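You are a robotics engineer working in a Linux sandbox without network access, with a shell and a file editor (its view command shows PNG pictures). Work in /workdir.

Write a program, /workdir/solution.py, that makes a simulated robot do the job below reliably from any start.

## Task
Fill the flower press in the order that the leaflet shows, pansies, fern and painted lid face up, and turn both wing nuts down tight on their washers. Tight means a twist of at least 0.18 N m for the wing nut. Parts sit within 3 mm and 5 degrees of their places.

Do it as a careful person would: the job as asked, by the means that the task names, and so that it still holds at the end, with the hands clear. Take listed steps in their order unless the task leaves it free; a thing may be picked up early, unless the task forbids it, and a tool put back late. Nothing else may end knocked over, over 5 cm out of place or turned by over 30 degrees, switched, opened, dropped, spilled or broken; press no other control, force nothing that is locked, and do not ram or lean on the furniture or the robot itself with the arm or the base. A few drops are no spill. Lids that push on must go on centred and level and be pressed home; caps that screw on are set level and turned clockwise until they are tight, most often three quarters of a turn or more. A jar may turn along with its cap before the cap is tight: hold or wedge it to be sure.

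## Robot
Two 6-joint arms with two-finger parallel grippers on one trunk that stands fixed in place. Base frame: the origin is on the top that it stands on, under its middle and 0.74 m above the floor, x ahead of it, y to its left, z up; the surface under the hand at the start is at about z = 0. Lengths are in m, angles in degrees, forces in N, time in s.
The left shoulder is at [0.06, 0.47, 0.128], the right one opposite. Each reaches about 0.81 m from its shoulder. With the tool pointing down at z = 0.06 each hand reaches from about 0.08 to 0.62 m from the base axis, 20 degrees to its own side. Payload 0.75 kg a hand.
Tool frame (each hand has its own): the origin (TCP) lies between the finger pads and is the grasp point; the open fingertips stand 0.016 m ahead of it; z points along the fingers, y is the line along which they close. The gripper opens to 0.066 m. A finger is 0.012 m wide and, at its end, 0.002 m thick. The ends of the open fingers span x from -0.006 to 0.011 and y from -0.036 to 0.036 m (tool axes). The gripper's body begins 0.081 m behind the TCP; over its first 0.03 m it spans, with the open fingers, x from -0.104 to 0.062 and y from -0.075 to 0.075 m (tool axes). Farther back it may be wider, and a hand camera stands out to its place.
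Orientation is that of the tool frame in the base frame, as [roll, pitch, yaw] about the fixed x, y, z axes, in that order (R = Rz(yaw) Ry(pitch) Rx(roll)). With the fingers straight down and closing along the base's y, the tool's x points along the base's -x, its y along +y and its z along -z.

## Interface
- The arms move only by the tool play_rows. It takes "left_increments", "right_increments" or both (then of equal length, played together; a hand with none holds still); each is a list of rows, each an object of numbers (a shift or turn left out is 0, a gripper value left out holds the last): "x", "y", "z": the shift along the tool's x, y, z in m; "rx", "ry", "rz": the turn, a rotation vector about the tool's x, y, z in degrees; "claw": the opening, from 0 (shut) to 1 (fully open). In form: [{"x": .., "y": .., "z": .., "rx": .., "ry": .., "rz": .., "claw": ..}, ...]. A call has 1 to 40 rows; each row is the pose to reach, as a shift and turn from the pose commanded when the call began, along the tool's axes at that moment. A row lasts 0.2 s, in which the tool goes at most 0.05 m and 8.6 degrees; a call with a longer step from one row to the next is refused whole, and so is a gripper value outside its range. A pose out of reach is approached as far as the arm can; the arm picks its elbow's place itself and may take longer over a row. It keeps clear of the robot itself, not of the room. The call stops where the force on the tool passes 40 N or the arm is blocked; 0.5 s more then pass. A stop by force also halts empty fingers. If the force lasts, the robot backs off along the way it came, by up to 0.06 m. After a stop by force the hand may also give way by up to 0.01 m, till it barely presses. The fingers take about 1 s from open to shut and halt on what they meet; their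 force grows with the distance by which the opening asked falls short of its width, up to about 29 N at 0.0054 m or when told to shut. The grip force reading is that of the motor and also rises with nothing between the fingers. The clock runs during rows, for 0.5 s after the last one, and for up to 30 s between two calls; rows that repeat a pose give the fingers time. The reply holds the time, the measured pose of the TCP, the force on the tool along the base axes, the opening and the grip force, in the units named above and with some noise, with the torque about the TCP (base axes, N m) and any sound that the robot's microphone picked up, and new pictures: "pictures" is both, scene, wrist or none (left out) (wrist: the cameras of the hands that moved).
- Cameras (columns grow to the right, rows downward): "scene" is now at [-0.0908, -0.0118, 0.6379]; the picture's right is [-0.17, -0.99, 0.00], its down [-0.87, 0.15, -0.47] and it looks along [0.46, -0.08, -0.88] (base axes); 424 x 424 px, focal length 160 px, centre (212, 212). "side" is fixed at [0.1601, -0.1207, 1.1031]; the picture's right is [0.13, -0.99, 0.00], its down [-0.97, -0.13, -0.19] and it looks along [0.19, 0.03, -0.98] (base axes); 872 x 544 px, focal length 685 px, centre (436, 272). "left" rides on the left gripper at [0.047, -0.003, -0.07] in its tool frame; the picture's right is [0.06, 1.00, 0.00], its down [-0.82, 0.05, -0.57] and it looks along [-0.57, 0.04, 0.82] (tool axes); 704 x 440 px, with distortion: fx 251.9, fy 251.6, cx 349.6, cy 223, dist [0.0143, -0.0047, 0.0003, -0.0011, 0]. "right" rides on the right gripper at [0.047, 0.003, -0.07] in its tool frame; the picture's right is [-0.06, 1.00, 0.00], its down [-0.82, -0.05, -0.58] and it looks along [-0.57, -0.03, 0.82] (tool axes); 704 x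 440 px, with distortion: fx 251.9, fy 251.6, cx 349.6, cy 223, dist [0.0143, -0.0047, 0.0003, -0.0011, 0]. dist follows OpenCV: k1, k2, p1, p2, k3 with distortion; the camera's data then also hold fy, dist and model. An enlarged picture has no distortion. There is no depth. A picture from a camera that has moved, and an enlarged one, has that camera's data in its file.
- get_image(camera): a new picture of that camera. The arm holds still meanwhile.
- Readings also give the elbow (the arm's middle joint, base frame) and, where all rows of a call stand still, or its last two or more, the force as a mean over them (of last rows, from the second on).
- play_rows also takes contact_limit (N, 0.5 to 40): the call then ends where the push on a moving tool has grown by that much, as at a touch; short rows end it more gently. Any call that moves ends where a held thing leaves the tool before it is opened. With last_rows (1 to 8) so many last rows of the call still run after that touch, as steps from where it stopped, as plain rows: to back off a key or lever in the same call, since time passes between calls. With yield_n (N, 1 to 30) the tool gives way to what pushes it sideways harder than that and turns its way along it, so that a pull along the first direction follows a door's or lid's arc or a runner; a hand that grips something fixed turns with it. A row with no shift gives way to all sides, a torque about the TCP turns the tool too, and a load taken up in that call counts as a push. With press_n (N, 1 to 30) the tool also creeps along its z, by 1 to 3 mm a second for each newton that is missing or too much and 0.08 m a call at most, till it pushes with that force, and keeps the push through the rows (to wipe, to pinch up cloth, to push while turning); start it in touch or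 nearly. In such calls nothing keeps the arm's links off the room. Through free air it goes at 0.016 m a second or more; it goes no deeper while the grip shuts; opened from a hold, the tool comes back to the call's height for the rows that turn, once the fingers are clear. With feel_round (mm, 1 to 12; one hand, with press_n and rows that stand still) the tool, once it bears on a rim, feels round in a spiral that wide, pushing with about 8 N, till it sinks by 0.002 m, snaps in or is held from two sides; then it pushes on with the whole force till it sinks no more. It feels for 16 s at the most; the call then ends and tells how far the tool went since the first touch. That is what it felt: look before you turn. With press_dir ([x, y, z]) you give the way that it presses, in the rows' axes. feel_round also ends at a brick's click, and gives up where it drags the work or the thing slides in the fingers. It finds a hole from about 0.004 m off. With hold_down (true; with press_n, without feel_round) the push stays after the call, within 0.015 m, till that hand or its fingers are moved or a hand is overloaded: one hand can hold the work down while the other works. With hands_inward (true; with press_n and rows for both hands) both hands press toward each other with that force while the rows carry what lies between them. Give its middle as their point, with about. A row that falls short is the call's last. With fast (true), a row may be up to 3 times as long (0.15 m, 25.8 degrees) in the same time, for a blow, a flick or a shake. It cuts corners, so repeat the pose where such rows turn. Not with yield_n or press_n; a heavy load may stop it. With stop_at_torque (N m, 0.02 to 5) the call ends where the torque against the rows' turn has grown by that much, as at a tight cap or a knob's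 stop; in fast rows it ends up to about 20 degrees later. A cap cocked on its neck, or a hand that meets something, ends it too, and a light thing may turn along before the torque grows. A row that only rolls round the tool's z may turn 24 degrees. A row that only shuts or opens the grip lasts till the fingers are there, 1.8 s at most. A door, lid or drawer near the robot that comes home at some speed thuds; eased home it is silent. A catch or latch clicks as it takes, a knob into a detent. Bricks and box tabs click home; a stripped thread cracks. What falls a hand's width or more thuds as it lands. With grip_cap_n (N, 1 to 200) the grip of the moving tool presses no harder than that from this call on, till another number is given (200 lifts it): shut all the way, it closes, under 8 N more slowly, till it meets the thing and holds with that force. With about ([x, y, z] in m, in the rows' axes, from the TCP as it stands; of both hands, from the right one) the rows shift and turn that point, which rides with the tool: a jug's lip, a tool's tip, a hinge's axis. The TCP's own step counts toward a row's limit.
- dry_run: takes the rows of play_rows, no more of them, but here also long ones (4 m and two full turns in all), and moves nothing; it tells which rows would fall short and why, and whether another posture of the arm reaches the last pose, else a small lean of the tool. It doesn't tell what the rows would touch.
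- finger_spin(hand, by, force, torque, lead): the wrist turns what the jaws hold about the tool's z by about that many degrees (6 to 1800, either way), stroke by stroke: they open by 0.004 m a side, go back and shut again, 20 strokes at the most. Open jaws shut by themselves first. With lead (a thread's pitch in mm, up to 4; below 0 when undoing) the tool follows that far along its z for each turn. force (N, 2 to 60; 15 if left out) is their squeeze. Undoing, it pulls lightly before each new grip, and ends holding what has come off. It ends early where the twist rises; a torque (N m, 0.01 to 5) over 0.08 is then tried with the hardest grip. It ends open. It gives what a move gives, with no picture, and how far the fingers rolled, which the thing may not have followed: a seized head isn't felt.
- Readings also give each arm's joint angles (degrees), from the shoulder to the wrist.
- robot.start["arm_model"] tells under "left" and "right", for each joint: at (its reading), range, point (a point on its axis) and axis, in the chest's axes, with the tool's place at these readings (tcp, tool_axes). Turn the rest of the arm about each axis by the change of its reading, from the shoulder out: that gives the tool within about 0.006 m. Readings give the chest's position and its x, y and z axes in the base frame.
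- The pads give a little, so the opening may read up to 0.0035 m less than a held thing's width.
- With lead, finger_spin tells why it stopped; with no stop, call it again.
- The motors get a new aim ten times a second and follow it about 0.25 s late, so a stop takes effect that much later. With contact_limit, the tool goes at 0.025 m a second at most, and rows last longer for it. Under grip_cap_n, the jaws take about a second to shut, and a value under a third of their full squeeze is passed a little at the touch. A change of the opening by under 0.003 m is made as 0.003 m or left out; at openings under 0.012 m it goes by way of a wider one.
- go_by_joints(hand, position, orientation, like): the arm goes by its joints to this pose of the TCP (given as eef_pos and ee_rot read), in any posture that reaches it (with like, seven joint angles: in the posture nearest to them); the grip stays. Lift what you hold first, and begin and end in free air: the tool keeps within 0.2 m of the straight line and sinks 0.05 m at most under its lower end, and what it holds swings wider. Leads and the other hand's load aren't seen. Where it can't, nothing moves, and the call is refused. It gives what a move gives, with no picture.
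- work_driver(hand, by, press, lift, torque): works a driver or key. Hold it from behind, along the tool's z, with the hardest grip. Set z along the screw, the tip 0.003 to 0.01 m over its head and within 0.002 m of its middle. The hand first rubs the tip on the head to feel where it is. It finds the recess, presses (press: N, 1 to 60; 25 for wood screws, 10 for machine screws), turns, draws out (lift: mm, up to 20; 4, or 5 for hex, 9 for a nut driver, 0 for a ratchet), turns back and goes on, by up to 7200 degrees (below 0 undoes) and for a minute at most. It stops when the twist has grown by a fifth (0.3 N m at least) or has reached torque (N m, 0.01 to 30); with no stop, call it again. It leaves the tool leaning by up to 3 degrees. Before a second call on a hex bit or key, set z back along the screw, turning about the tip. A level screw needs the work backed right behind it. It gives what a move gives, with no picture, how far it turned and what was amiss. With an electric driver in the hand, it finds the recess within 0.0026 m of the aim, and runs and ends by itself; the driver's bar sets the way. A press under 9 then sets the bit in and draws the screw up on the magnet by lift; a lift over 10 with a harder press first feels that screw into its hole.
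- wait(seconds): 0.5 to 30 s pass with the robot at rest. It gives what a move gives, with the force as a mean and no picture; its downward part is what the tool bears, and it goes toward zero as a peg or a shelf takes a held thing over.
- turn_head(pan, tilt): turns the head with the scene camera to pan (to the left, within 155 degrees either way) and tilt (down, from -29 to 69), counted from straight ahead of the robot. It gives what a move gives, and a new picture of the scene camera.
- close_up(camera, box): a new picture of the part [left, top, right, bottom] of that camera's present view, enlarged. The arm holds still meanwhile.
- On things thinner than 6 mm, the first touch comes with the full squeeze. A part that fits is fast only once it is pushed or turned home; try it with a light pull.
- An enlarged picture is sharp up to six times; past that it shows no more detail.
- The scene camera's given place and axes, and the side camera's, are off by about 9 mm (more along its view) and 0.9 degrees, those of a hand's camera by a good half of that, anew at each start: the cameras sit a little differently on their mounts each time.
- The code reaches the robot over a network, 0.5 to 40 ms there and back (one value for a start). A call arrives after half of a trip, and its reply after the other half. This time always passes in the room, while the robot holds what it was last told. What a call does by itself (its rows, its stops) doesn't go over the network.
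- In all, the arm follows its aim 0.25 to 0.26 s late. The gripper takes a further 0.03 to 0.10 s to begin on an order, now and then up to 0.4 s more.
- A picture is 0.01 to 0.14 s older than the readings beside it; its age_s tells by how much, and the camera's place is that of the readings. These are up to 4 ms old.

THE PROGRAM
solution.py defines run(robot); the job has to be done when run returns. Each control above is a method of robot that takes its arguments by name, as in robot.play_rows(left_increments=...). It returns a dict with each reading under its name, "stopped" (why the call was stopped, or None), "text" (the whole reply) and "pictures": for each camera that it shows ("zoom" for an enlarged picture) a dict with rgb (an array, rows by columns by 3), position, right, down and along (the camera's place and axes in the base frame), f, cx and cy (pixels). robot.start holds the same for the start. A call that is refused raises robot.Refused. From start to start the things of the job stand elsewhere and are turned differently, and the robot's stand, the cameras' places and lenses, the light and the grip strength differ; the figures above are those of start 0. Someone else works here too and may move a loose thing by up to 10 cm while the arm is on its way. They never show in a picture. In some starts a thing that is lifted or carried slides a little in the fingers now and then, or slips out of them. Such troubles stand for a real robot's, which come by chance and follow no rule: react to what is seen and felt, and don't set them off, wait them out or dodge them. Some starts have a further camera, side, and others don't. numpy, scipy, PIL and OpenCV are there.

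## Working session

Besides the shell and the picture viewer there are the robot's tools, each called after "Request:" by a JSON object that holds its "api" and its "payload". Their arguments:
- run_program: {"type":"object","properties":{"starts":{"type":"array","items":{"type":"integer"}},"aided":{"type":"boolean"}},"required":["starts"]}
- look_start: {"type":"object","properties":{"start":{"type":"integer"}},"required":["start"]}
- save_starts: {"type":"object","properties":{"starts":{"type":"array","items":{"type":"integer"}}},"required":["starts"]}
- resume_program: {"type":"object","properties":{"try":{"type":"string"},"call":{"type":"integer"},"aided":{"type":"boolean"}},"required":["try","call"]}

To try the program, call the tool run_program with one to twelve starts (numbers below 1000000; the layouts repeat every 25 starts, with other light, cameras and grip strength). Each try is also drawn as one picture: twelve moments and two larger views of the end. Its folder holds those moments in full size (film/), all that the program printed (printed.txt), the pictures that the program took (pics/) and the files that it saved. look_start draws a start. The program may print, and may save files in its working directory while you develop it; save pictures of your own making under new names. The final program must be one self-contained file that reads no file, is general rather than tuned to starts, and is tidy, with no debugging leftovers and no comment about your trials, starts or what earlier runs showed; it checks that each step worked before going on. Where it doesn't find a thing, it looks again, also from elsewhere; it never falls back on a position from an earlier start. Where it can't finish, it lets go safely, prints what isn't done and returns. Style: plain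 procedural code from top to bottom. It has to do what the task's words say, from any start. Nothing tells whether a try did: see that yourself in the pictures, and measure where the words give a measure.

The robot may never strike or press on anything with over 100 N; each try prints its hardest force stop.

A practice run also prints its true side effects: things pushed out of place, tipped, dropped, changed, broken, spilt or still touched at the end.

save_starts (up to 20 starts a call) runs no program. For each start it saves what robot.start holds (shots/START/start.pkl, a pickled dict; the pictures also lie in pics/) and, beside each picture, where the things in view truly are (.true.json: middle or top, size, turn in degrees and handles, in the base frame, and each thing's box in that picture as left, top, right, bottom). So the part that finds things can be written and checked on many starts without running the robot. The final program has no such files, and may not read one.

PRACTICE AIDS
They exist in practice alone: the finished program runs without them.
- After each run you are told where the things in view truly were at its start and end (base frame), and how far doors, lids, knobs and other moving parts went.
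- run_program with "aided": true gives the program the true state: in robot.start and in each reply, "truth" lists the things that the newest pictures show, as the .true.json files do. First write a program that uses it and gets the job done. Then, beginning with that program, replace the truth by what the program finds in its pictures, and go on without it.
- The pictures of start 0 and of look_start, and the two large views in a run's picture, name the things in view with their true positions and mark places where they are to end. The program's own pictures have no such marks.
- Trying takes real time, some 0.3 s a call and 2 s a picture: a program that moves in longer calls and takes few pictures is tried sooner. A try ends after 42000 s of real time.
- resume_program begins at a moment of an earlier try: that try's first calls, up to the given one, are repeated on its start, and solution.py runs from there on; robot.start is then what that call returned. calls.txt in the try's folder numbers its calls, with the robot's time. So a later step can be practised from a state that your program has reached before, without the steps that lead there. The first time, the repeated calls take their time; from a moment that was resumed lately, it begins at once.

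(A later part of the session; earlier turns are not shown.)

```bash
cd /workdir; cat src/p3_hands.py
```

```text
# ---------------------------------------------------------------- looking round

def get_bearings(w):
    for arm in w["arms"]:
        park(w, arm)
    if not any(arm["calibrated"] for arm in w["arms"]):
        find_board(w)
    for arm in w["arms"]:
        if not arm["calibrated"]:
            calibrate_hand(w, arm)
            park(w, arm)


def survey(w):
    """With the arms out of the way, picture the board and note where it is bare."""
    halves = [block((-0.2, 0.2), (-0.02 * side, 0.46 * side), (0, 0.05)) for side in (1, -1)]
    w["views"] = [study(head_picture(w, corners), w["head"]) for corners in halves]
    cells = level_grid((0, 0), BOARD + 0.01, 0.003, MAT)
    left, right = (sample(view["colours"]["mat"], project(view, cells)) > 0.5 for view in w["views"])
    inner = (abs(cells[..., :2]) < BOARD - 0.012).all(-1)
    taken = ~np.where(cells[..., 1] > 0, left, right) & inner
    taken = grow(ndimage.binary_opening(taken, np.ones((2, 2))), 1)
    w["maps"] = dict(cells=cells, room=ndimage.distance_transform_edt(~taken) * 0.003,
                     tops=cells[::2, ::2][taken[::2, ::2]] + 0.02 * UP)


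def see(w, arm):
    """A picture from one hand, less the fingers of both."""
    view = study(look(w, arm), arm)
    poses = [hand_pose(w, each) for each in w["arms"]]
    return without(view, [p + solid @ R.T for each, (p, R) in zip(w["arms"], poses) for solid in finger_solids(each["gap"])])


def rated(w, things):
    """The things that are likely enough and not in the press, the surest first; one that was missed before counts less."""
    things = [dict(thing, score=thing["score"] - 0.15 * sum(kind == thing["kind"] and norm(p - thing["p"]) < 0.02 for kind, p in w["missed"]))
              for thing in things if thing["kind"] in STAGES or apart(thing, w["press"]) > 0.03]
    return sorted([thing for thing in things if thing["score"] > 0.58], key=lambda thing: -thing["score"])


def in_view(w, kind, views):
    return rated(w, scan(views, kind, MAT if kind == "nut" or kind in STAGES else RISER))


def locate(w, kind):
    """The loose parts of a kind. Where the head shows none, the hands look from several places."""
    found = in_view(w, kind, w["views"])
    for x, y, yaw in ((-0.2, 0.2, 0), (-0.1, 0.3, 90), (-0.02, 0.24, 150)):
        if not found:
            views = []
            for arm in w["arms"]:
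                move(w, arm, np.array([x, arm["side"] * y, 0.2]), tool_down(-arm["side"] * yaw * RAD), speed=0.2, rest=3)
                views.append(see(w, arm))
                park(w, arm)
            found = in_view(w, kind, views)
    if not found:
        raise Setback(f"no camera shows the {kind}")
    #D say('located', kind, [('%.2f' % t['score'], middle_of(t)[:2] * 1000) for t in found[:4]])
    return found


def stack_top(w):
    return MAT + PARTS[w["press"]["kind"]]["height"]


def on_press(w, x, height):
    """The point at x along the press and at a height over the floor of the board's frame."""
    return np.r_[(w["press"]["p"] + x * w["press"]["R"][:, 0])[:2], height]


# ---------------------------------------------------------------- room for the hand

# Boxes that hold the hand above its fingertips, as lowest and highest corner in the tool frame.
HAND_BOXES = np.array([[[-0.025, -0.078, -0.102], [0.028, 0.078, -0.07]], [[0.03, -0.015, -0.1], [0.066, 0.015, -0.068]],
                       [[-0.115, -0.03, -0.145], [-0.04, 0.03, -0.094]], [[-0.04, -0.03, -0.2], [0.03, 0.03, -0.1]]])
STUD_TIP = MAT + STUD_TOP


def clearance(w, p, R, gap):
    """The least distance of the hand, but for its fingertips, from the board and what stands on it."""
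    fingers = [[[-half, min(side * gap / 2, side * (gap / 2 + thick)), z - 0.03], [half + 0.004, max(side * gap / 2, side * (gap / 2 + thick)), z]]
               for side in (-1, 1) for z, half, thick in ((-0.012, 0.022, 0.02), (-0.042, 0.03, 0.024))]
    boxes = np.r_[HAND_BOXES, fingers]
    studs = [on_press(w, x, z) for x in (-STUD, STUD) for z in np.arange(STUD_TIP, 0.03, -0.005)]
    lid = w["press"]["p"] + block(np.linspace(-0.095, 0.095, 20), (-0.025, 0, 0.025), [stack_top(w) - MAT]) @ w["press"]["R"].T
    points = (np.r_[w["maps"]["tops"], studs, lid] - p) @ R
    points = points[norm(points) < 0.23]
    outside = np.maximum(boxes[:, None, 0] - points, points - boxes[:, None, 1])
    lowest = min((p + block(*box.T) @ R.T)[:, 2].min() for box in boxes)
    return min(lowest - MAT, np.min(norm(np.maximum(outside, 0)) + np.minimum(outside.max(-1), 0), initial=1))


def held_pose(w, arm):
    p, R = hand_pose(w, arm)
    return p + R @ arm["held"]["p"], R @ arm["held"]["R"]


def tool_pose(arm, p, R):
    """The pose of the tool that gives the held part this pose."""
    axes = R @ arm["held"]["R"].T
    return p - axes @ arm["held"]["p"], axes


def hang(arm, R):
    """How far the fingers and what they hold reach below the grasp point, with the tool turned to R."""
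    solids = finger_solids(arm["gap"])
    if arm["held"]:
        solids += placed_solids(arm["held"]["kind"], arm["held"]["p"], arm["held"]["R"])
    return -(np.concatenate(solids) @ R[2]).min()


def free_height(w, arm, R):
    """The height at which the hand and its load pass over all that stands on the board."""
    if arm["held"] and arm["held"]["kind"] in STAGES:
        return 0.045 + hang(arm, R)
    return STUD_TIP + 0.015 + 0.01 * any("nut" in fitted for fitted in w["fitted"].values()) + hang(arm, R)


def lift_clear(w, arm):
    rise(w, arm, free_height(w, arm, hand_pose(w, arm)[1]))


def lean_to_reach(w, arm, p, R):
    origin, axes = w["board"]
    outward = p - axes.T @ (arm["shoulder"] - origin)
    axis = np.cross(outward, UP) / norm(outward[:2])
    leaned = [turn(angle * RAD * axis) @ R for angle in range(0, 31, 2)]
    return next((option for option in leaned if ease(w, arm, p, option) > -2 * RAD), R)


def travel(w, arm, p, R):
    """Rise, then cross the board to above a pose."""
    lift_clear(w, arm)
    above = np.r_[p[:2], max(p[2], free_height(w, arm, R))]
    move(w, arm, above, lean_to_reach(w, arm, above, R), speed=0.12 if arm["held"] else 0.2, rest=3)


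def lower(w, arm, height, speed=0.04):
    """Go straight down to a height; the joints that set the sideways place stay as they are."""
    p, R = hand_pose(w, arm)
    move(w, arm, np.r_[p[:2], height], R, speed, rest=3, free=False)
    short = hand_pose(w, arm)[0][2] - height
    if 0.0012 < short < 0.0045:
        nudge(w, arm, -short * UP)


# ---------------------------------------------------------------- taking and setting down

# The grip on each kind, the place on the pads that meets it, and how far from its middle a layer is taken.
SQUEEZE = dict(card=14, felt=14, pansies=14, fern=14, lid=20, washer=12, nut=15)
PAD = np.array([0.003, 0, TIP])
OFF_MIDDLE = 0.035

# A lying nut is taken with the hand leaning one way, and stood up with it leaning the other way.
NUT_LEANS = ((-18, 50), (24, -42))


def is_lying(thing):
    return thing["kind"] == "nut" and tilt_of(thing["R"]) > 30 * RAD


def grips_on(arm, thing):
    """Ways to grip a part: the tool's place and axes, and a small mark against the less liked ones."""
    kind, p, R = thing["kind"], thing["p"], thing["R"]
    if is_lying(thing):
        tips = (p + WING_TIPS @ R.T).mean(0)
        axes = [tool_down(heading(R[:, 2]) + np.pi * (lean > 0), lean * RAD) for lean, _ in NUT_LEANS]
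        return [(np.r_[tips[:2], MAT] - A @ (PAD + [0.002 * np.sign(-A[2, 0]), 0, 0]), A, 0.1 * k) for k, A in enumerate(axes)]
    if kind == "nut":
        axes = [tool_down(heading(R[:, 0]) + yaw) for yaw in (0, np.pi)]
        return [(p + R[:, 2] * 0.005 + TIP * UP, A, 0) for A in axes]
    if kind == "washer":
        axes = [tool_down(yaw * RAD) for yaw in range(0, 360, 15)]
        return [(p - 0.002 * UP - A @ PAD, A, 0.1 * abs(A[1, 0])) for A in axes]
    if kind in STAGES:
        ways = [(R @ tool_down(yaw, lean * RAD), x, abs(x) + abs(lean) / 100) for yaw in (0, np.pi)
                for x in (-0.025, 0, 0.025) for lean in (-16, -8, 0, 8, 16)]
        return [(p + R @ [x, 0, 0.005] - A @ PAD, A, mark) for A, x, mark in ways]
    axes = [R @ tool_down(yaw) for yaw in (0, np.pi)]
    return [(p + OFF_MIDDLE * A[:, 0] - 0.002 * R[:, 2] - A @ PAD, A, 0.3 * (arm["side"] * A[0, 0] < 0 and kind in PRINTS)) for A in axes]


def opening_for(kind):
    return min(PARTS[kind]["width"] + 0.014, OPENING)


def best_grip(w, arm, thing, view=None):
    """The grip that the arm reaches with most room to spare: its merit (under 0 if none will do), place and axes."""
    view = view or w["views"][int(thing["p"][1] < 0)]
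    gap, options = opening_for(thing["kind"]), []
    for p, R, mark in grips_on(arm, thing):
        p = p + UP * max(MAT - (p + block((-0.002, 0.008), [0], [TIP]) @ R.T)[:, 2].min() - 0.0003, 0)
        reach = ease(w, arm, p, R) / (12 * RAD) + 0.5
        if reach < 0:
            options.append((reach, p, R))
            continue
        feet = p + block((-0.002, 0.003, 0.008), np.outer((-1, 1), gap / 2 + np.array([-0.003, 0, 0.003])).ravel(), [TIP]) @ R.T
        pixels = project(view, feet)[None]
        crowded = (sample(view["seen"], pixels) * (1 - sample(view["colours"]["mat"], pixels))).mean()
        room = clearance(w, p, R, gap) / 0.008
        options.append((min(reach, room, 1.5) * (1 - 0.7 * crowded) * (1 - mark), p, R))
    return max(options, key=lambda grip: grip[0])


def best_arm(w, thing):
    merit, arm = max(((best_grip(w, arm, thing)[0], arm) for arm in w["arms"]), key=lambda pair: pair[0])
    if merit < 0:
        w["missed"].append((thing["kind"], thing["p"]))
        raise Setback(f"neither hand can grip the {thing['kind']} where it lies")
    return arm


def snap_to_rest(thing):
    """A part that is seen level and near the board or its risers lies exactly so."""
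    if tilt_of(thing["R"]) < 3 * RAD:
        for level in (MAT, RISER):
            if abs(thing["p"][2] - level) < 0.003:
                return dict(thing, p=np.r_[thing["p"][:2], level], R=rot_z(heading(thing["R"][:, 0])))
    return thing


def look_closer(w, arm, thing, half):
    """Find a part again in the hand's camera."""
    view = see(w, arm)
    level = MAT if is_lying(thing) else thing["p"][2]
    found = [t for t in measure(view, thing["kind"], np.r_[middle_of(thing)[:2], level], half) if t["score"] > 0.55]
    if not found:
        w["missed"].append((thing["kind"], thing["p"]))
        raise Setback(f"the hand's camera does not show the {thing['kind']} where it was seen before")
    thing = max(found, key=lambda t: t["score"] - 3 * norm(middle_of(t) - middle_of(thing)))
    rested = snap_to_rest(thing)
    if rested is not thing:
        p, R, _ = fit_outline(view, thing["kind"], rested["p"], rested["R"], freedom(x=0.002, yaw=3), 0.002)
        thing = dict(thing, p=p, R=R)
    #D say('closer', thing['kind'], '%.2f' % thing['score'], middle_of(thing) * 1000, 'tilt %.0f' % (tilt_of(thing['R']) / RAD), 'roll %.0f' % (np.arcsin(thing['R'][2, 1]) / RAD), trs(w, thing['kind'], near=thing['p']))
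    return thing, view


def level_wings(w, arm, nut, R):
    """Press both wings of a lying nut down until they are level, so that both tips come well between the pads."""
    corner = min(PAD + [[-0.005, 0, 0], [0.005, 0, 0]], key=lambda point: point @ R[2])
    p = nut["p"] + 0.007 * nut["R"][:, 2] - R @ corner
    set_fingers(w, arm, 0.02)
    settle(w, arm, p + 0.012 * UP, R, within=0.0008)
    lower(w, arm, p[2] + 0.001)
    #D say('levelled', hs(w, arm))
    move(w, arm, p + 0.02 * UP, R, rest=3)
    set_fingers(w, arm, opening_for("nut"))


def take(w, arm, thing):
    """Look at a part from far and from near, grip it and make sure that it is held."""
    kind = thing["kind"]
    _, p, R = best_grip(w, arm, thing)
    set_fingers(w, arm, OPENING)
    travel(w, arm, p, tool_down(heading(-R[:, 0])))
    thing, view = look_closer(w, arm, thing, 0.06)
    merit, p, R = best_grip(w, arm, thing, view)
    if merit < 0:
        raise Setback(f"the {arm['name']} hand has no room to grip the {kind}")
    hover = (PARTS[kind]["height"] + 0.008) * UP
    travel(w, arm, p, R)
    set_fingers(w, arm, opening_for(kind))
    move(w, arm, p + hover, lean_to_reach(w, arm, p + hover, R), speed=0.1, rest=3)
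    for tries_left in (2, 1, 0):
        thing, _ = look_closer(w, arm, thing, 0.012)
        p, R, _ = min(grips_on(arm, thing), key=lambda grip: norm(grip[0] - p) + 0.1 * norm(turn_vector(grip[1] @ R.T)))
        if not (tries_left and is_lying(thing) and abs(thing["R"][2, 1]) > np.sin(9 * RAD)):
            break
        level_wings(w, arm, thing, R)
    settle(w, arm, p + hover / 2, R, within=0.0015 if is_plate(kind) else 0.0008)
    lower(w, arm, max(p[2], MAT + hang(arm, R) - 0.0005))
    p, R = hand_pose(w, arm)
    set_fingers(w, arm, 0, SQUEEZE.get(kind, 25))
    #D say('gripped', hs(w, arm))
    if abs(arm["gap"] - PARTS[kind]["width"] + 0.001) > 0.0035:
        raise Setback(f"the fingers shut to {arm['gap'] * 1000:.0f} mm, not on the {kind}")

    # Shutting centres the part between the fingers, and squares a flat-sided one with them.
    place, axes = R.T @ (thing["p"] - p), R.T @ thing["R"]
    if is_plate(kind):
        square = turn(np.cross(axes[:, 1], [0, np.sign(axes[1, 1]), 0]))
        place, axes = PAD + square @ (place - PAD), square @ axes
    place[1] -= (place + axes @ WING_TIPS.mean(0) * (kind == "nut"))[1]
    arm["held"] = dict(kind=kind, p=place, R=axes, gap=arm["gap"], origin=thing)


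def measure_hold(w, arm, view):
    """See how the part sits in the fingers now. Gives how far that is from how it sat before."""
    held, (p, R) = arm["held"], hand_pose(w, arm)
    kind, before = held["kind"], held_pose(w, arm)
    free = np.kron(np.eye(2), R) * ([0.004, 0.001, 0.003, RAD, 6 * RAD, RAD] if is_plate(kind) else [0.003, 0.001, 0.0015, 0, 0, 3 * RAD])
    place, axes, share = fit_outline(view, kind, *before, free, 0.002)
    #D say('first %.2f' % share)
    if share < (0.75 if is_plate(kind) else 0.55):
        free[3:, 4] = 6 * RAD * R[:, 1]
        tries = [(before[0] + R @ [x, 0, z], turn(R[:, 1] * pitch * RAD) @ before[1])
                 for x in (-0.006, 0, 0.006) for z in (0, 0.003) for pitch in (-12, -4, 0, 4, 12)]
        place, axes, share = max([(place, axes, share + 0.05)] + [fit_outline(view, kind, *guess, free, 0.004) for guess in tries], key=lambda fit: fit[2])
    if share < 0.4:
        raise Setback(f"the {kind} is not seen between the fingers")
    moved = norm(np.concatenate(placed_solids(kind, place, axes)) - np.concatenate(placed_solids(kind, *before))).max()
    held.update(p=R.T @ (place - p), R=R.T @ axes)
    #D say('hold %.2f moved %.1f' % (share, moved * 1000), held['p'] * 1000, 'z', held['R'][:2, 2] / RAD, 'at', place * 1000, 'tilt', axes[:2, 2] / RAD, trs(w, kind, near=place))
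    return moved


def let_go(w, arm):
    arm["held"] = None
    set_fingers(w, arm, min(arm["gap"] + 0.016, OPENING))
    lift_clear(w, arm)


def set_down(w, arm, p, R, floor=MAT):
    """Stand the held part on the board or its risers, with the tool above p and turned to R."""
    travel(w, arm, p, R)
    settle(w, arm, np.r_[p[:2], floor + hang(arm, R) + 0.01], R, within=0.002, tries=2)
    lower(w, arm, floor + hang(arm, hand_pose(w, arm)[1]) - 0.0005)
    #D say('down', hs(w, arm))
    let_go(w, arm)


def put_back(w, arm):
    thing = arm["held"]["origin"]
    set_down(w, arm, *tool_pose(arm, thing["p"], thing["R"]), floor=MAT if thing["kind"] == "nut" else thing["p"][2])


def set_aside(w, arm, near, taker, keep_off=None):
    """Set the held part down on bare board within the taker's reach, as near to a point as there is room.

    A nut is stood on its foot; if the hand cannot turn it that far at once, it is laid on its side for a second go.
    """
    held, maps = arm["held"], w["maps"]
    if held["kind"] == "nut" and abs(held["R"][2, 2]) < 0.85:
        leans = np.linspace(0, NUT_LEANS[int(held["R"][0, 2] > 0)][1] * RAD, 26)
        tilts = np.array([tilt_of(tool_down(0, lean) @ held["R"]) for lean in leans])
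        lean = leans[-1] if tilts[-1] < 36 * RAD else leans[abs(tilts - 87 * RAD).argmin()]
        options = [tool_down(yaw * RAD, lean) for yaw in range(0, 360, 20)]
    else:
        options = [rot_z(yaw * RAD) @ held["R"].T for yaw in range(0, 360, 45)]
    radius = PARTS[held["kind"]]["width"] / 2 + 0.018
    usable = (maps["room"] > radius) & (abs(maps["cells"][..., :2]) < BOARD - radius).all(-1)
    spots = maps["cells"][::3, ::3][usable[::3, ::3]]
    for spot in spots[np.argsort(norm(spots[:, :2] - near[:2]))]:
        if ease(w, taker, spot + 0.05 * UP, tool_down(0)) < 2 * RAD:
            continue
        choices = []
        for R in options:
            thing = dict(kind=held["kind"], p=spot, R=rot_z(heading((R @ held["R"])[:, 0])))
            p = np.r_[(spot - R @ held["p"])[:2], MAT + hang(arm, R)]
            cells = (spine(thing)[None, :, :2] - maps["cells"][0, 0, :2]) / 0.003
            if (ease(w, arm, p, R) > 0 and sample(maps["room"] * usable, cells).min() > radius
                    and (not keep_off or apart(thing, keep_off) > radius + 0.045)):
                choices.append((min(ease(w, arm, p, R) / (20 * RAD), clearance(w, p, R, opening_for(held["kind"])) / 0.015), p, R))
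        merit, p, R = max(choices, key=lambda choice: choice[0], default=(0, None, None))
        if merit > 0.3:
            return set_down(w, arm, p, R)
    raise Setback(f"there is no room to set the {held['kind']} down")
```

```bash
cd /workdir; cat src/p4_task.py; cat dev/debug.py dev/build.py dev/off.py dev/pv.py dev/ed.py dev/m0.py
```

```text
# ---------------------------------------------------------------- the work place

def work_place(w):
    """Where the press is to stand: along the near edge of the board, between the two arms."""
    return dict(w["press"], p=np.array([-0.145, -w["board"][0][1], MAT]), R=rot_z(np.pi / 2))


def find_press(w):
    """Place the press, with its x axis toward the stud of the left arm."""
    press = w["press"]
    found = in_view(w, press["kind"], w["views"])
    if not found and ("p" not in press or w["press in doubt"]):
        found = locate(w, press["kind"])
    if found:
        seen = dict(press, p=np.r_[found[0]["p"][:2], MAT], R=rot_z(heading(found[0]["R"][:, 0]) % np.pi))
        if "p" not in press or w["press in doubt"] or norm(spine(seen) - spine(press)).max() > 0.008:
            press.update(seen)
    w["press in doubt"] = False
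    #D say('press', ['%.2f' % t['score'] for t in found], press['p'] * 1000, '%.1f' % (heading(press['R'][:, 0]) / RAD), trs(w, 'base'))


def is_at_work_place(w):
    press, goal = w["press"], work_place(w)
    ends = [on_press(w, STUD * side, MAT) - goal["p"] - goal["R"] @ [STUD * side, 0, 0] for side in (1, -1)]
    reach = [ease(w, arm, on_press(w, STUD * arm["side"], STUD_TIP + 0.04), tool_down(0)) for arm in w["arms"]]
    return norm(np.array(ends)).max() < 0.03 and min(reach) > 2 * RAD and abs(press["p"][0]) < BOARD[0] - 0.025


def is_in_the_way(w, thing):
    return apart(thing, work_place(w)) < PARTS[thing["kind"]]["width"] / 2 + (0.055 if thing["kind"] == "nut" else 0.036)


def shift_part(w, thing, taker=None):
    """Move a part out of the work place and toward the arm that is to take it; a nut is stood up on the way."""
    arm = taker if taker and best_grip(w, taker, thing)[0] > 0.2 else best_arm(w, thing)
    taker, goal = taker or arm, work_place(w)
    take(w, arm, thing)
    rise(w, arm, 0.06)
    measure_hold(w, arm, see(w, arm))
    near = goal["p"] + [0.015, 0.22 * taker["side"], 0] if thing["kind"] == "nut" else thing["p"]
    set_aside(w, arm, near, taker, goal if arm is taker else None)


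def is_ready_for(w, arm, thing):
    return not is_lying(thing) and best_grip(w, arm, thing)[0] > 0.2


def ready_a_nut(w):
    """Stand one more nut up beside the work place, on the side of the arm that will need it. Gives whether one needed that."""
    takers = [arm for arm in w["arms"] if "nut" not in w["fitted"][arm["side"]]]
    nuts = sorted(in_view(w, "nut", w["views"])[:len(takers)], key=lambda nut: -nut["p"][1])
    #D say('nuts', [('%.2f' % t['score'], middle_of(t)[:2] * 1000, round(tilt_of(t['R']) / RAD)) for t in nuts])
    if len(nuts) < len(takers):
        takers = [max(takers, key=lambda arm: best_grip(w, arm, nut)[0]) for nut in nuts]
    waiting = [(nut, arm) for nut, arm in zip(nuts, takers) if is_in_the_way(w, nut) or not is_ready_for(w, arm, nut)]
    if waiting:
        shift_part(w, *max(waiting, key=lambda pair: best_grip(w, pair[1], pair[0])[0]))
    return bool(waiting)


def move_press(w):
    """Clear the work place and stand the press there."""
    if ready_a_nut(w):
        return
    goal = work_place(w)
    if sample(w["maps"]["room"], (spine(goal)[None, :, :2] - w["maps"]["cells"][0, 0, :2]) / 0.003).min() < 0.03:
        for kind in dict.fromkeys(LEAFLET + ["washer"]):
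            for thing in in_view(w, kind, w["views"]):
                if is_in_the_way(w, thing):
                    return shift_part(w, thing)
    arm = best_arm(w, w["press"])
    w["press in doubt"] = True
    take(w, arm, w["press"])
    options = [tool_pose(arm, goal["p"], goal["R"] @ rot_z(yaw)) for yaw in (0, np.pi)]
    if any(w["fitted"].values()):
        options = [min(options, key=lambda pose: norm(turn_vector(pose[1] @ hand_pose(w, arm)[1].T)))]
    set_down(w, arm, *max(options, key=lambda pose: ease(w, arm, *pose)))
    w["press"] = goal


# ---------------------------------------------------------------- onto the studs

def along_press(w, arm):
    """Tool axes that point down, with the camera looking toward the other arm's end of the press."""
    return w["press"]["R"] @ tool_down(np.pi * (arm["side"] > 0))


def seat_of(w, arm, kind):
    """Where a part comes to rest on the press."""
    return on_press(w, 0 if is_plate(kind) else STUD * arm["side"], stack_top(w) + PARTS["washer"]["height"] * (kind == "nut"))


def view_press(w, arm, kind):
    """A picture of the press from above the seat of a part."""
    travel(w, arm, on_press(w, arm["side"] * (OFF_MIDDLE if is_plate(kind) else STUD + 0.02), 0), along_press(w, arm))
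    return see(w, arm)


def measure_press(w, arm, view):
    """Place the press by its body, and then exactly by those studs that are to take a part."""
    press = w["press"]
    if arm["held"]:
        view = without(view, placed_solids(arm["held"]["kind"], *held_pose(w, arm)))
    fits = [fit_outline(view, press["kind"], guess, press["R"], freedom(x=0.004, yaw=3), 0.004) for guess in around(press["p"], 0.005)]
    p, R, share = max(fits, key=lambda fit: fit[2])
    #D say('body %.2f' % share, p * 1000, '%.1f' % (heading(R[:, 0]) / RAD), trs(w, 'base'))
    if arm["held"] and share > 0.5:
        if press["kind"] == FILLED:
            view = without(view, [p + disc(0.02, (0.05, 0.09), -STUD * arm["side"]) @ R.T])
        p, R, share = fit_outline(view, "studs", p, R, freedom(x=0.0015, yaw=1), 0.002)
        #D say('studs %.2f' % share, p * 1000, '%.1f' % (heading(R[:, 0]) / RAD))
    if share < 0.5:
        w["press in doubt"] = True
        raise Setback("the hand's camera does not show the press where it was")
    press.update(p=p, R=R)


def bring_over(w, arm):
    """Carry the held part to where the studs show beside it, look, and then line it up just above them."""
    kind = arm["held"]["kind"]

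    def pose(yaw, height):
        return tool_pose(arm, np.r_[seat_of(w, arm, kind)[:2], STUD_TIP + height], w["press"]["R"] @ rot_z(yaw))

    yaw = max(np.arange(0, 360, 180 if is_plate(kind) else 5) * RAD, key=lambda yaw: pose(yaw, 0)[1][:, 0] @ along_press(w, arm)[:, 0])
    p, R = pose(yaw, 0.008)
    p = p + R @ dict(washer=[-0.03, 0, 0], nut=[0.04, 0, 0]).get(kind, [0.02, 0.047 * arm["side"], 0])
    travel(w, arm, p, R)
    move(w, arm, p, R, rest=4)
    view = see(w, arm)
    measure_hold(w, arm, view)
    measure_press(w, arm, view)
    settle(w, arm, *pose(yaw, 0.005), within=0.0005, lever=0.11 * is_plate(kind), tries=8)
    #D say('over', hs(w, arm), held_pose(w, arm)[0] * 1000, '%.1f' % (heading(held_pose(w, arm)[1][:, 0]) / RAD))


def slide_down(w, arm, height):
    """Lower the held part until its underside is at that height."""
    lower(w, arm, hand_pose(w, arm)[0][2] + height - held_pose(w, arm)[0][2])
    #D say('slid', hs(w, arm), held_pose(w, arm)[0] * 1000, '%.1f' % (heading(held_pose(w, arm)[1][:, 0]) / RAD))


def thread_on(w, arm):
    """Pass the held part over the studs and let it go: a layer or washer at its seat, a nut once its thread has caught."""
    kind = arm["held"]["kind"]
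    w["in doubt"] = (arm, kind)
    for _ in range(3 if is_plate(kind) else 1):
        bring_over(w, arm)
        slide_down(w, arm, STUD_TIP - (0.007 if kind == "nut" else 0.008))
        if measure_hold(w, arm, see(w, arm)) < 0.0025 and held_pose(w, arm)[0][2] < STUD_TIP - 0.0045:
            if kind == "nut":
                roll(w, arm, min(130 * RAD, 170 * RAD - arm["q"][5]), step=8 * RAD, stop_at_torque=0.15)
            else:
                slide_down(w, arm, stack_top(w) + 0.003)
            return let_go(w, arm)
    raise Setback(f"the {kind} does not go onto the studs")


def seated_pose(w, arm, kind, view):
    """The pose of a part that is seen on the studs, at or near its seat; None if it is not there."""
    seat, axes = seat_of(w, arm, kind), w["press"]["R"]
    if kind == "nut":
        guesses = [(seat + z * UP, rot_z(yaw * RAD)) for z in (0.0015, 0.0055) for yaw in range(0, 180, 15)]
        fits = [fit_outline(view, kind, p, R, freedom(0.002, 0.003, 0.5, 10), 0.003) for p, R in guesses]
    else:
        fits = [fit_outline(view, kind, seat, axes, freedom(0.003, 0.004, 2, 2) if is_plate(kind) else freedom(0.002, 0.001), 0.004)]
    p, R, share = max(fits, key=lambda fit: fit[2])
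    filled = overlap(view, kind, p, R)
    #D say('seated', kind, '%.2f %.2f' % (share, filled), (p - seat) * 1000, R[:2, 2] / RAD, trs(w, kind, near=seat))
    if share + filled > 0.9 and norm((p - seat)[:2]) < 0.004 and -0.002 < (p - seat)[2] < (0.011 if kind == "nut" else 0.002) and tilt_of(R) < 2 * RAD:
        return p, R
    return None


def check_fitting(w):
    """Look whether the part that was last brought to the press sits on it, and count it if it does."""
    arm, kind = w["in doubt"]
    seated = seated_pose(w, arm, kind, view_press(w, arm, kind))
    w["in doubt"] = None
    if not seated:
        raise Setback(f"the {kind} is not seen in its place on the press")
    if is_plate(kind):
        w["press"]["kind"] = STAGES[STAGES.index(w["press"]["kind"]) + 1]
    else:
        w["fitted"][arm["side"]].append(kind)


def add_layer(w):
    thing = locate(w, LEAFLET[STAGES.index(w["press"]["kind"])])[0]
    arm = best_arm(w, thing)
    take(w, arm, thing)
    thread_on(w, arm)
    check_fitting(w)


def add_to_stud(w, arm, kind):
    """Put a washer or a nut on the arm's stud, or first move it to where that arm can take it."""
    found = locate(w, kind)[:sum(kind not in fitted for fitted in w["fitted"].values())]
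    thing = max(found, key=lambda thing: arm["side"] * thing["p"][1])
    if not is_ready_for(w, arm, thing):
        return shift_part(w, thing, arm)
    take(w, arm, thing)
    thread_on(w, arm)
    check_fitting(w)


# ---------------------------------------------------------------- turning the nuts

# Height of the grasp point with the fingers beside the wings, and the twist to reach: well over the 0.18 N m asked for.
WING_HEIGHT = 0.0945
TWIST = 0.3


def hold_press(w, arm):
    """Grip the press by the arm's end of its base, leaning out of the other hand's way."""
    set_fingers(w, arm, OPENING)
    measure_press(w, arm, view_press(w, arm, "washer"))
    R = w["press"]["R"] @ tool_down(np.pi * (arm["side"] < 0), -20 * RAD)
    p = on_press(w, 0.075 * arm["side"], MAT + 0.008) - R @ PAD
    travel(w, arm, p, R)
    settle(w, arm, p + 0.06 * UP, R, within=0.0015, tries=3)
    lower(w, arm, p[2])
    set_fingers(w, arm, 0, 20)
    #D say('holding', hs(w, arm))
    if abs(arm["gap"] - PARTS["base"]["width"]) > 0.004:
        raise Setback(f"the fingers shut to {arm['gap'] * 1000:.0f} mm, not on the press")


def straddle_nut(w, arm):
    """Put the open fingers on both sides of the nut's wings. Gives its place and how far it is above its washer."""
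    set_fingers(w, arm, 0.05)
    view = view_press(w, arm, "nut")
    measure_press(w, arm, view)
    seated = seated_pose(w, arm, "nut", view)
    if not seated:
        raise Setback("the nut is not seen on its stud")
    p, R = seated
    axes = [tool_down(heading(R[:, 1]) + yaw) for yaw in (0, np.pi)]
    R = min(axes, key=lambda A: wrap(joints_for(w, arm, p, A)[5] - 15 * RAD))
    goal = np.r_[p[:2], WING_HEIGHT] - R @ [0.001, 0, 0]
    travel(w, arm, goal, R)
    settle(w, arm, goal, R, within=0.0008, lever=0)
    #D nutstate(w, arm, 'straddled')
    return goal, p[2] - seat_of(w, arm, "nut")[2]


def stay_at(w, arm, goal):
    """Rolling shakes the arm's joints free of their friction, and the hand then creeps; lead it back."""
    miss = goal - hand_pose(w, arm)[0]
    if norm(miss) > 0.002:
        #D say('drifted', miss * 1000)
        nudge(w, arm, miss)


def run_down(w, arm, goal, height):
    """Push the wings round with half-shut fingers, half a turn a stroke, until the nut meets its washer."""
    for _ in range(int(height / 0.0005) + 2):
        set_fingers(w, arm, 0.019)
        if roll(w, arm, 120 * RAD - arm["aim"][5], stop_at_torque=0.1):
            break
        set_fingers(w, arm, 0.048)
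        roll(w, arm, -222 * RAD)
        stay_at(w, arm, goal)
    #D nutstate(w, arm, 'run down')


def twist_tight(w, arm, goal):
    """Grip the nut by its hub and turn it in small steps. Gives whether the twist, less the wrist's friction, got high enough."""
    def twist_after(angle):
        stopped = roll(w, arm, angle, step=5 * RAD, stop_at_torque=TWIST + 0.15)
        return stopped, arm["torque"][2]

    roll(w, arm, -9 * RAD)
    friction = np.mean([twist_after(3 * RAD)[1] for _ in range(3)])
    stay_at(w, arm, goal)
    set_fingers(w, arm, 0)
    #D nutstate(w, arm, 'hub friction %.2f' % friction)
    twists = [0]
    while arm["aim"][5] < 160 * RAD and abs(arm["gap"] - 2 * HUB) < 0.004:
        stopped, twist = twist_after(10 * RAD)
        twists.append(twist - friction)
        if stopped or min(twists[-2:]) > TWIST:
            #D nutstate(w, arm, 'twisted %s' % np.round(twists, 2).tolist())
            return not stopped or "torque" in stopped
    #D nutstate(w, arm, 'not tight %s' % np.round(twists, 2).tolist())
    return False


def screw_down(w, arm):
    helper = next(other for other in w["arms"] if other is not arm)
    hold_press(w, helper)
    tight = False
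    for _ in range(8):
        goal, height = straddle_nut(w, arm)
        if height > 0.001:
            run_down(w, arm, goal, height)
        else:
            tight = twist_tight(w, arm, goal)
        let_go(w, arm)
        fix_command(w, arm)
        if tight:
            break
    park(w, arm)
    let_go(w, helper)
    if not tight:
        raise Setback("the nut does not turn down tight")
    w["fitted"][arm["side"]].append("twist")


# ---------------------------------------------------------------- the job

def left_to_do(w):
    """The steps that remain, in their order, each with its words, its function and that function's further arguments."""
    steps = [(f"put on layer {n + 1} ({kind})", add_layer, ()) for n, kind in enumerate(LEAFLET)][STAGES.index(w["press"]["kind"]):]
    for arm in w["arms"]:
        if "washer" not in w["fitted"][arm["side"]]:
            steps.append((f"put on the {arm['name']} washer", add_to_stud, (arm, "washer")))
    for arm in w["arms"]:
        if "nut" not in w["fitted"][arm["side"]]:
            steps.append((f"put on the {arm['name']} wing nut", add_to_stud, (arm, "nut")))
        if "twist" not in w["fitted"][arm["side"]]:
            steps.append((f"tighten the {arm['name']} wing nut", screw_down, (arm,)))
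    return steps


def free_hands(w):
    """After a setback, put back what is held and draw both hands clear."""
    for arm in sorted(w["arms"], key=lambda arm: -hand_pose(w, arm)[0][2]):
        if arm["held"] and arm["gap"] > arm["held"]["gap"] - 0.004:
            try:
                lift_clear(w, arm)
                fix_command(w, arm)
                put_back(w, arm)
                w["in doubt"] = None
            except Setback as setback:
                print(f"Setback: {setback}.")
        let_go(w, arm)
        fix_command(w, arm)


def next_step(w):
    get_bearings(w)
    survey(w)
    find_press(w)
    if w["in doubt"]:
        check_fitting(w)
    elif not is_at_work_place(w):
        move_press(w)
    else:
        _, step, arguments = left_to_do(w)[0]
        step(w, *arguments)


def make_world(robot):
    """All that is known of the robot and the job, in one dictionary."""
    return {"robot": robot, "arms": [make_arm(robot.start, name) for name in ("left", "right")], "board": (np.zeros(3), np.eye(3)),
            "press": dict(kind="base"), "fitted": {1: [], -1: []}, "in doubt": None, "press in doubt": False, "missed": []}


def do_job(w):
    shaken, idle = False, 0
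    while left_to_do(w) and idle < 24:
        remaining = len(left_to_do(w))
        try:
            if shaken:
                free_hands(w)
            shaken = False
            next_step(w)
        except (Setback, w["robot"].Refused) as setback:
            print(f"Setback: {setback}.")
            #D say('SETBACK', setback); w['setbacks'] = w.get('setbacks', 0) + 1
            shaken = True
        idle = 0 if len(left_to_do(w)) < remaining else idle + 1
        #D if not shaken: mark(w, left_to_do(w)[0][0] if left_to_do(w) else 'end')
        #D if w.get('setbacks', 0) >= _MAXSET: break
    try:
        if shaken:
            free_hands(w)
        for arm in w["arms"]:
            park(w, arm)
    except (Setback, w["robot"].Refused) as setback:
        print(f"Setback: {setback}.")
    for words, _, _ in left_to_do(w):
        print(f"Not done: {words}.")


def run(robot):
    do_job(make_world(robot))

# ======== development wrapper (not part of the final program)
import pickle as _pk, copy as _cp, base64 as _b64, zlib as _zl, traceback as _tb, sys as _sys, time as _time
np.set_printoptions(precision=1, suppress=True, linewidth=200)
_LOG = []; _W = {}; _MARK = {}; _TXT = []; _MAXSET = 12
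class _Rob:
    def __init__(s, r):
        s._r = r; s.start = r.start; s.Refused = r.Refused; s.truth = r.start.get('truth'); s.last = r.start
        s._keep('start', {}, r.start)
    def _keep(s, name, kw, rep):
        q = dict(rep); q['pictures'] = {c: {k: v for k, v in p.items() if k != 'rgb'} for c, p in rep.get('pictures', {}).items()}
        f = _sys._getframe(); st = []
        while f and len(st) < 12:
            st.append(f.f_code.co_name); f = f.f_back
        ws = _W.get('w')
        snap = _cp.deepcopy({k: v for k, v in ws.items() if k not in ('robot', 'head', 'maps', 'views')}) if ws and q['pictures'] else None
        if snap and 'head' in ws: snap['head'] = {k: ws['head'][k] for k in 'pR'}
        _LOG.append((name, kw, q, st[2:], snap))
    def __getattr__(s, name):
        def call(**kw):
            rep = getattr(s._r, name)(**kw); s._keep(name, kw, rep)
            if rep.get('truth') and rep.get('pictures'): s.truth = rep['truth']
            if 'time_s' in rep: s.last = rep
            if rep.get('stopped'): say('STOPPED', _LOG[-1][3][:5], rep['stopped'][:90])
            if rep.get('sound'): say('SOUND', rep['sound'])
            return rep
        return call
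def mark(w, name):
    take_readings(w, w['robot'].wait(seconds=0.5))
    n = len(_LOG) - 1 + _BASE
    _MARK[n] = _pk.dumps({k: (dict(v, rgb=v['rgb'] * 0) if k == 'head' else v) for k, v in w.items() if k not in ('robot', 'views', 'maps')})
    say('MARK next:', name, 't=%.0f cpu=%.0f' % (w['robot'].last['time_s'], _time.process_time()))
def say(*a): _TXT.append('[%d] ' % (len(_LOG) - 1 + _BASE) + ' '.join(map(str, a)))
def run(robot):
    r = _Rob(robot)
    try:
        if _STATE:
            w = _pk.loads(_zl.decompress(_b64.b64decode(_STATE))); w['robot'] = r; w['setbacks'] = 0
        else:
            w = make_world(r)
        _W['w'] = w
        if r.truth: true_board(w)
        main(w, bool(_STATE))
    except Exception:
        print(_tb.format_exc()[-900:]); say(_tb.format_exc())
    finally:
        print('calls', len(_LOG), 'cpu %.0f' % _time.process_time(), 'setbacks', _W['w'].get('setbacks', 0))
        open('dbg.txt', 'w').write('\n'.join(_TXT) + '\n')
        open('log.pkl.z', 'wb').write(_zl.compress(_pk.dumps((_LOG, _MARK))))
def main(w, resumed): do_job(w)
_print = print
def print(*a):
    if not str(a[0]).startswith(('Setback', 'Not done')): _print(*a)
    elif str(a[0]).startswith('Not done') and not _W.get('nd'): _W['nd'] = 1; _print(*a)
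def true_board(w):
    if 'tb' not in w:
        T = w['robot'].start['truth']
        ys = {'felt': (0.408, -0.156), 'corr': (0.324, 0.156, -0.408), 'fern': (0.24,), 'pans': (-0.24,), 'pain': (-0.324,)}
        b = [t for t in T if 'project board' in t['name']][0]
        A, B = [], []
        for t in T:
            if t['name'][:4] in ys and 'centre' in t:
                y = min(ys[t['name'][:4]], key=lambda y: abs(y - t['centre'][1] + b['centre'][1]))
                A.append(y); B.append(t['centre'][:2])
        c = np.polyfit(A, np.array(B), 1)
        R = rot_z(np.arctan2(-c[0, 0], c[0, 1]))
        w['tb'] = (np.r_[c[1], 0] - 0.02 * R[:, 0], R)
    return w['tb']
def tru(w, name, fresh=None):
    if not w['robot'].truth: return []
    name = 'press base' if name in STAGES else dict(pansies='pansy', nut='wing nut', lid='press lid', card='corr').get(name, name)
    if fresh: w['robot'].get_image(camera=fresh)
    o, R = true_board(w)
    return [(R.T @ (np.array(t['centre']) - o), wrap(t['yaw'] * RAD - heading(R[:, 0])), t['tilt']) for t in w['robot'].truth if name in t['name'] and 'centre' in t and 'yaw' in t]
def trs(w, name, fresh=None, near=None):
    T = tru(w, name, fresh)
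    if near is not None: T = sorted(T, key=lambda t: norm(t[0] - near))[:1]
    return '| ' + ' '.join('%s y%.0f t%s' % (p * 1000, y / RAD, t) for p, y, t in T)
def hs(w, a):
    p, R = hand_pose(w, a); r = w['robot'].last; n = a['name']
    return '%s p%s yaw%.1f z%s gap%.1f gf%.1f F%s T%s' % (n[0], p * 1000, heading(-R[:, 0]) / RAD, R[:2, 2] / RAD, r[n + '_finger_gap'] * 1000, r[n + '_grip_force'], np.array(r[n + '_wrist_force']), r[n + '_ft_torque'])
def nutstate(w, a, label):
    r = w['robot']; r.truth = r.last.get('truth') or r.truth
    say(label, hs(w, a), 'q5 %.0f' % (a['q'][5] / RAD), trs(w, 'nut', near=hand_pose(w, a)[0]), trs(w, 'base'))
"""build.py main.py [run_folder call]  -> development solution.py"""
import sys,glob,pickle,zlib,base64
src=''.join(open(f).read() for f in sorted(glob.glob('/workdir/src/p*.py')))
src=src.replace('#D ','')
state,base='',0
if len(sys.argv)>2:
    base=int(sys.argv[3]); M=pickle.loads(zlib.decompress(open(f'/workdir/runs/{sys.argv[2]}/log.pkl.z','rb').read()))[1]
    state=base64.b64encode(zlib.compress(M[base])).decode()
open('/workdir/solution.py','w').write(src+open('/workdir/dev/debug.py').read()+''.join(open('/workdir/dev/'+f).read() for f in sys.argv[1].split('+'))+f'\n_BASE={base}\n_STATE={state!r}\n')
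"""offline helpers"""
import sys,glob,pickle,zlib,json,os,time,copy
sys.path.insert(0,'/workdir/dev')
exec(''.join(open(f).read() for f in sorted(glob.glob('/workdir/src/p*.py'))))
from mont import mont
np.set_printoptions(precision=1,suppress=True,linewidth=200)
def load(run):
    L,M=pickle.loads(zlib.decompress(open(f'/workdir/runs/{run}/log.pkl.z','rb').read()))
    files={}
    for f in sorted(glob.glob(f'/workdir/runs/{run}/pics/*.png'),key=lambda f:int(os.path.basename(f).split('_')[0])): files.setdefault(os.path.basename(f)[:-4].split('_')[1],[]).append(f)
    for e in reversed(L):
        for c,p in e[2]['pictures'].items(): p['file']=files[c].pop() if files.get(c) else None
    return L
def raw(e):
    c,p=list(e[2]['pictures'].items())[0]
    return c,make_view(dict(p,rgb=cv2.imread(p['file'])[...,::-1]))
def hview(L,i,refine=True):
    c,v=raw(L[i]); w=copy.deepcopy(L[i][4]); arm=[a for a in w['arms'] if a['name']==c][0]
    v['p'],v['R']=camera_pose(w,arm,arm['q'],arm['errors'])
    placed=refine and (place_by_grid(v,False) or place_by_grid(v,True))
    if placed: learn_from_view(w,arm,arm['q'],placed); v['p'],v['R']=camera_pose(w,arm,arm['q'],arm['errors'])
    p,R=hand_pose(w,arm); v=without(study(v,arm),[p+f@R.T for f in finger_solids(arm['gap'])])
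    return w,arm,v
def board_frame(s):
    T={(t['name'],tuple(t['centre'])):t for f in glob.glob(f'/workdir/shots/{s%25}/pics/*.true.json') for t in json.load(open(f))['things'] if 'centre' in t}.values()
    Ls=np.array(sorted([t['centre'][:2] for t in T if t['name'][:4] in('corr','felt','fern','pans','pain')],key=lambda c:c[1]))
    R=rot_z(-np.arctan(np.polyfit(Ls[:,1],Ls[:,0],1)[0]))
    return np.r_[Ls.mean(0),0]-R[:,0]*0.02,R,list(T)
def rect(v,c,half,res,R=np.eye(3)):
    a,b=np.meshgrid(np.arange(-half,half,res),np.arange(half,-half,-res))
    q=project(v,c+a[...,None]*R[:,0]+b[...,None]*R[:,1]).astype(np.float32)
    return cv2.remap(v['rgb'],q[...,0],q[...,1],cv2.INTER_CUBIC)[...,::-1].copy()

def zview(L,i):
    c,v=raw(L[i]); return study(dict(v,**L[i][4]['head']),{})
def draw(v,things,im=None,k=1):
    im=cv2.resize(v['rgb'][...,::-1],None,fx=k,fy=k,interpolation=cv2.INTER_CUBIC) if im is None else im
    for t in things:
        pts,_=outline(v,t['kind'],t['p'],t['R'])
        for u in (project(v,pts)+.5)*k-.5: cv2.circle(im,tuple(np.round(u).astype(int).tolist()),int(k>2),(0,255,0) if t['kind']!='base' else (0,0,255),-1)
    return im
def truths(L,i,w):
    o,R=w['tb']; return [(t['name'],R.T@(np.array(t['centre'])-o),wrap(t['yaw']*RAD-heading(R[:,0])),t['tilt']) for t in L[i][2].get('truth',[]) if 'centre' in t and 'yaw' in t]
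"""pv.py run base cols width i1 i2 ... : pictures by call number"""
exec(open('dev/off.py').read())
L=load(sys.argv[1]); base=int(sys.argv[2]); ims=[]
for i in sys.argv[5:]:
    k=int(i)-base
    while not L[k][2]['pictures']: k-=1
    im=raw(L[k])[1]['rgb'][...,::-1].copy(); cv2.putText(im,str(k+base),(4,18),0,0.6,(0,255,255),2); ims.append(im)
mont(ims,'pics/a1.png',int(sys.argv[3]),int(sys.argv[4]))
def sub(path, a, b):
    path='/workdir/src/'+{1:'p1_core',2:'p2_vision',3:'p3_hands',4:'p4_task'}[path]+'.py'
    s=open(path).read(); assert s.count(a)==1,(path,a,s.count(a)); open(path,'w').write(s.replace(a,b))
```

```bash
cd /workdir; ls runs/028_start3 runs/028_start3/film; awk -F'[][]' '$2>=380' runs/028_start3/dbg.txt | cut -c1-220 | head -80
```

```text
runs/028_start3:
calls.txt
dbg.txt
film
film.png
log.pkl.z
pics
printed.txt
solution.py

runs/028_start3/film:
00_0s.png
01_29s.png
02_87s.png
03_115s.png
04_161s.png
05_215s.png
06_301s.png
07_380s.png
08_528s.png
09_655s.png
10_855s.png
11_920s.png
[383] closer card 0.98 [ 20.3 324.1  23. ] tilt 0 roll 0 | [ 20. 324.  23.] y180 t0
[389] closer card 0.99 [ 20.4 324.   23. ] tilt 0 roll 0 | [ 20. 324.  23.] y180 t0
[393] gripped l p[-11.9 325.4  35.1] yaw0.2 z[-0.4  0.5] gap53.3 gf12.5 F[ 4.7 -3.7 11. ] T[0.28, 0.41, -0.03]
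[398] first 1.00
[398] hold 1.00 moved 3.5 [-32.6  -0.7  13.9] z [1.4 0.2] at [-99.1 119.5  95.5] tilt [0.2 0.8] | [-99.3 120.2  98. ] y89 t1
[398] body 0.96 [-144.5   99.    13. ] 89.7 | [-145.3   99.3   50. ] y90 t0
[398] studs 0.86 [-144.7   98.8   13. ] 89.9
[406] over l p[-145.1  131.1  105.7] yaw-89.1 z[0.2 1.8] gap53.3 gf12.8 F[-2.5  6.3 -1.2] T[-0.21, -0.19, 0.0] [-145.2   98.9   90.8] -90.1
[407] slid l p[-145.2  131.3   94.1] yaw-89.2 z[0. 2.] gap53.3 gf12.8 F[ 0.2 -0.3  4.5] T[0.28, 0.07, 0.0] [-145.4   99.2   79.1] -90.2
[409] first 0.91
[409] hold 0.91 moved 0.2 [-32.4  -0.7  13.9] z [1.4 0.3] at [-145.5   99.4   78.8] tilt [ 0.2 -0.6] | [-145.3   99.3   81. ] y90 t1
[410] slid l p[-145.5  130.9   59.2] yaw-89.3 z[0.1 1.9] gap53.3 gf12.4 F[ 0.  -1.7  4.8] T[0.25, 0.09, -0.01] [-145.8   98.9   44.2] -90.3
[415] seated card 0.89 0.93 [-0.9  0.   0.3] [-0.1  0.1] | [-145.3   99.3   44. ] y90 t0
[416] MARK next: put on layer 5 (fern) t=764 cpu=128
[421] press ['0.98', '0.76'] [-144.7   98.8   13. ] 89.9 | [-145.3   99.3   50. ] y90 t0
[421] located fern [('0.96', array([ 21. , 240.1]))]
[426] closer fern 0.98 [ 20.1 240.1  23. ] tilt 0 roll 0 | [ 19.9 240.   23. ] y180 t0
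[431] closer fern 0.99 [ 20.1 240.1  23. ] tilt 0 roll 0 | [ 19.9 240.   23. ] y180 t0
[434] gripped l p[ 51.8 240.4  32.6] yaw179.7 z[-0.2  0.2] gap53.3 gf12.4 F[ 2.5 -2.9  7.7] T[0.15, 0.15, -0.03]
[439] first 1.00
[439] hold 1.00 moved 5.5 [-31.5   0.3  14.3] z [-2.9 -0.5] at [-98.6 118.8  95. ] tilt [-0.5 -3. ] | [-99.3 119.2  97. ] y-89 t3
[439] body 0.94 [-145.2   98.6   13. ] 90.1 | [-145.3   99.3   50. ] y90 t0
[439] studs 0.78 [-144.6   98.8   13. ] 89.9
[441] over l p[-144.2  131.   104. ] yaw-90.4 z[-0.7 -2.9] gap53.3 gf12.3 F[  5.5 -12.   -1. ] T[0.13, -0.01, 0.0] [-144.3   98.8   91.3] 90.0
[442] slid l p[-145.1  130.6   92.4] yaw-90.6 z[-0.7 -3.2] gap53.3 gf12.2 F[ 1.2 -1.1  5.3] T[0.21, 0.16, 0.0] [-145.3   98.3   79.9] 89.9
[444] first 0.95
[444] hold 0.95 moved 1.7 [-31.4  -0.1  13.2] z [-2.8  0.2] at [-145.7   98.9   80.6] tilt [0.9 0.4] | [-145.3   99.3   83. ] y-90 t3
[445] STOPPED ['play', 'drive', 'step_joints', 'move', 'lower'] stopped in row 8 (left hand): the held thing left the tool; the commanded pose is now the 
[445] SETBACK the left arm was stopped: stopped in row 8 (left hand): the held thing left the tool; the commanded pose is now the measured one
[454] press ['0.77', '0.61'] [ 218.2 -111.4   13. ] 89.6 | [-149.3   99.3   50. ] y92 t0
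[454] SETBACK the left arm does not reach [ 0.2 -0.1  0.1]
[460] press ['0.76', '0.61'] [ 218.2 -111.4   13. ] 89.6 | [-149.3   99.3   50. ] y92 t0
[460] SETBACK the left arm does not reach [ 0.2 -0.1  0.1]
[466] press ['0.76', '0.61'] [217.9 -93.6  13. ] 90.1 | [-149.3   99.3   50. ] y92 t0
[466] SETBACK the left arm does not reach [ 0.2 -0.1  0.1]
[472] press ['0.76', '0.61'] [217.9 -93.6  13. ] 90.1 | [-149.3   99.3   50. ] y92 t0
[472] SETBACK the left arm does not reach [ 0.2 -0.1  0.1]
[478] press ['0.76', '0.61'] [217.9 -93.6  13. ] 90.1 | [-149.3   99.3   50. ] y92 t0
[478] SETBACK the left arm does not reach [ 0.2 -0.1  0.1]
[484] press ['0.76', '0.61'] [217.9 -93.6  13. ] 90.1 | [-149.3   99.3   50. ] y92 t0
[484] SETBACK the left arm does not reach [ 0.2 -0.1  0.1]
[490] press ['0.76', '0.61'] [ 218.3 -105.8   13. ] 90.4 | [-149.3   99.3   50. ] y92 t0
[490] SETBACK the left arm does not reach [ 0.2 -0.1  0.1]
[496] press ['0.76', '0.61'] [ 218.3 -105.8   13. ] 90.4 | [-149.3   99.3   50. ] y92 t0
[496] SETBACK the left arm does not reach [ 0.2 -0.1  0.1]
[502] press ['0.76', '0.61'] [218.4 -95.1  13. ] 90.2 | [-149.3   99.3   50. ] y92 t0
[502] SETBACK the left arm does not reach [ 0.2 -0.1  0.1]
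```

```bash
cd /workdir; cat runs/028_start3/printed.txt; grep -n "^44[0-9]\|^45[0-4]" runs/028_start3/calls.txt | cut -c1-200; python3 dev/pv.py 028_start3 0 2 700 439 444 454 453
```

```text
Not done: put on layer 5 (fern).
calls 507 cpu 194 setbacks 12
440:440 809.6 s play_rows
441:441 810.9 s play_rows
442:442 813.3 s play_rows
443:443 814.3 s wait
444:444 814.3 s get_image
445:445 817.0 s play_rows
446:446 818.1 s play_rows
447:447 818.9 s go_by_joints
448:448 820.2 s play_rows
449:449 821.9 s play_rows
450:450 822.7 s go_by_joints
451:451 826.6 s play_rows
452:452 827.3 s go_by_joints
453:453 827.4 s close_up
454:454 827.5 s close_up
```

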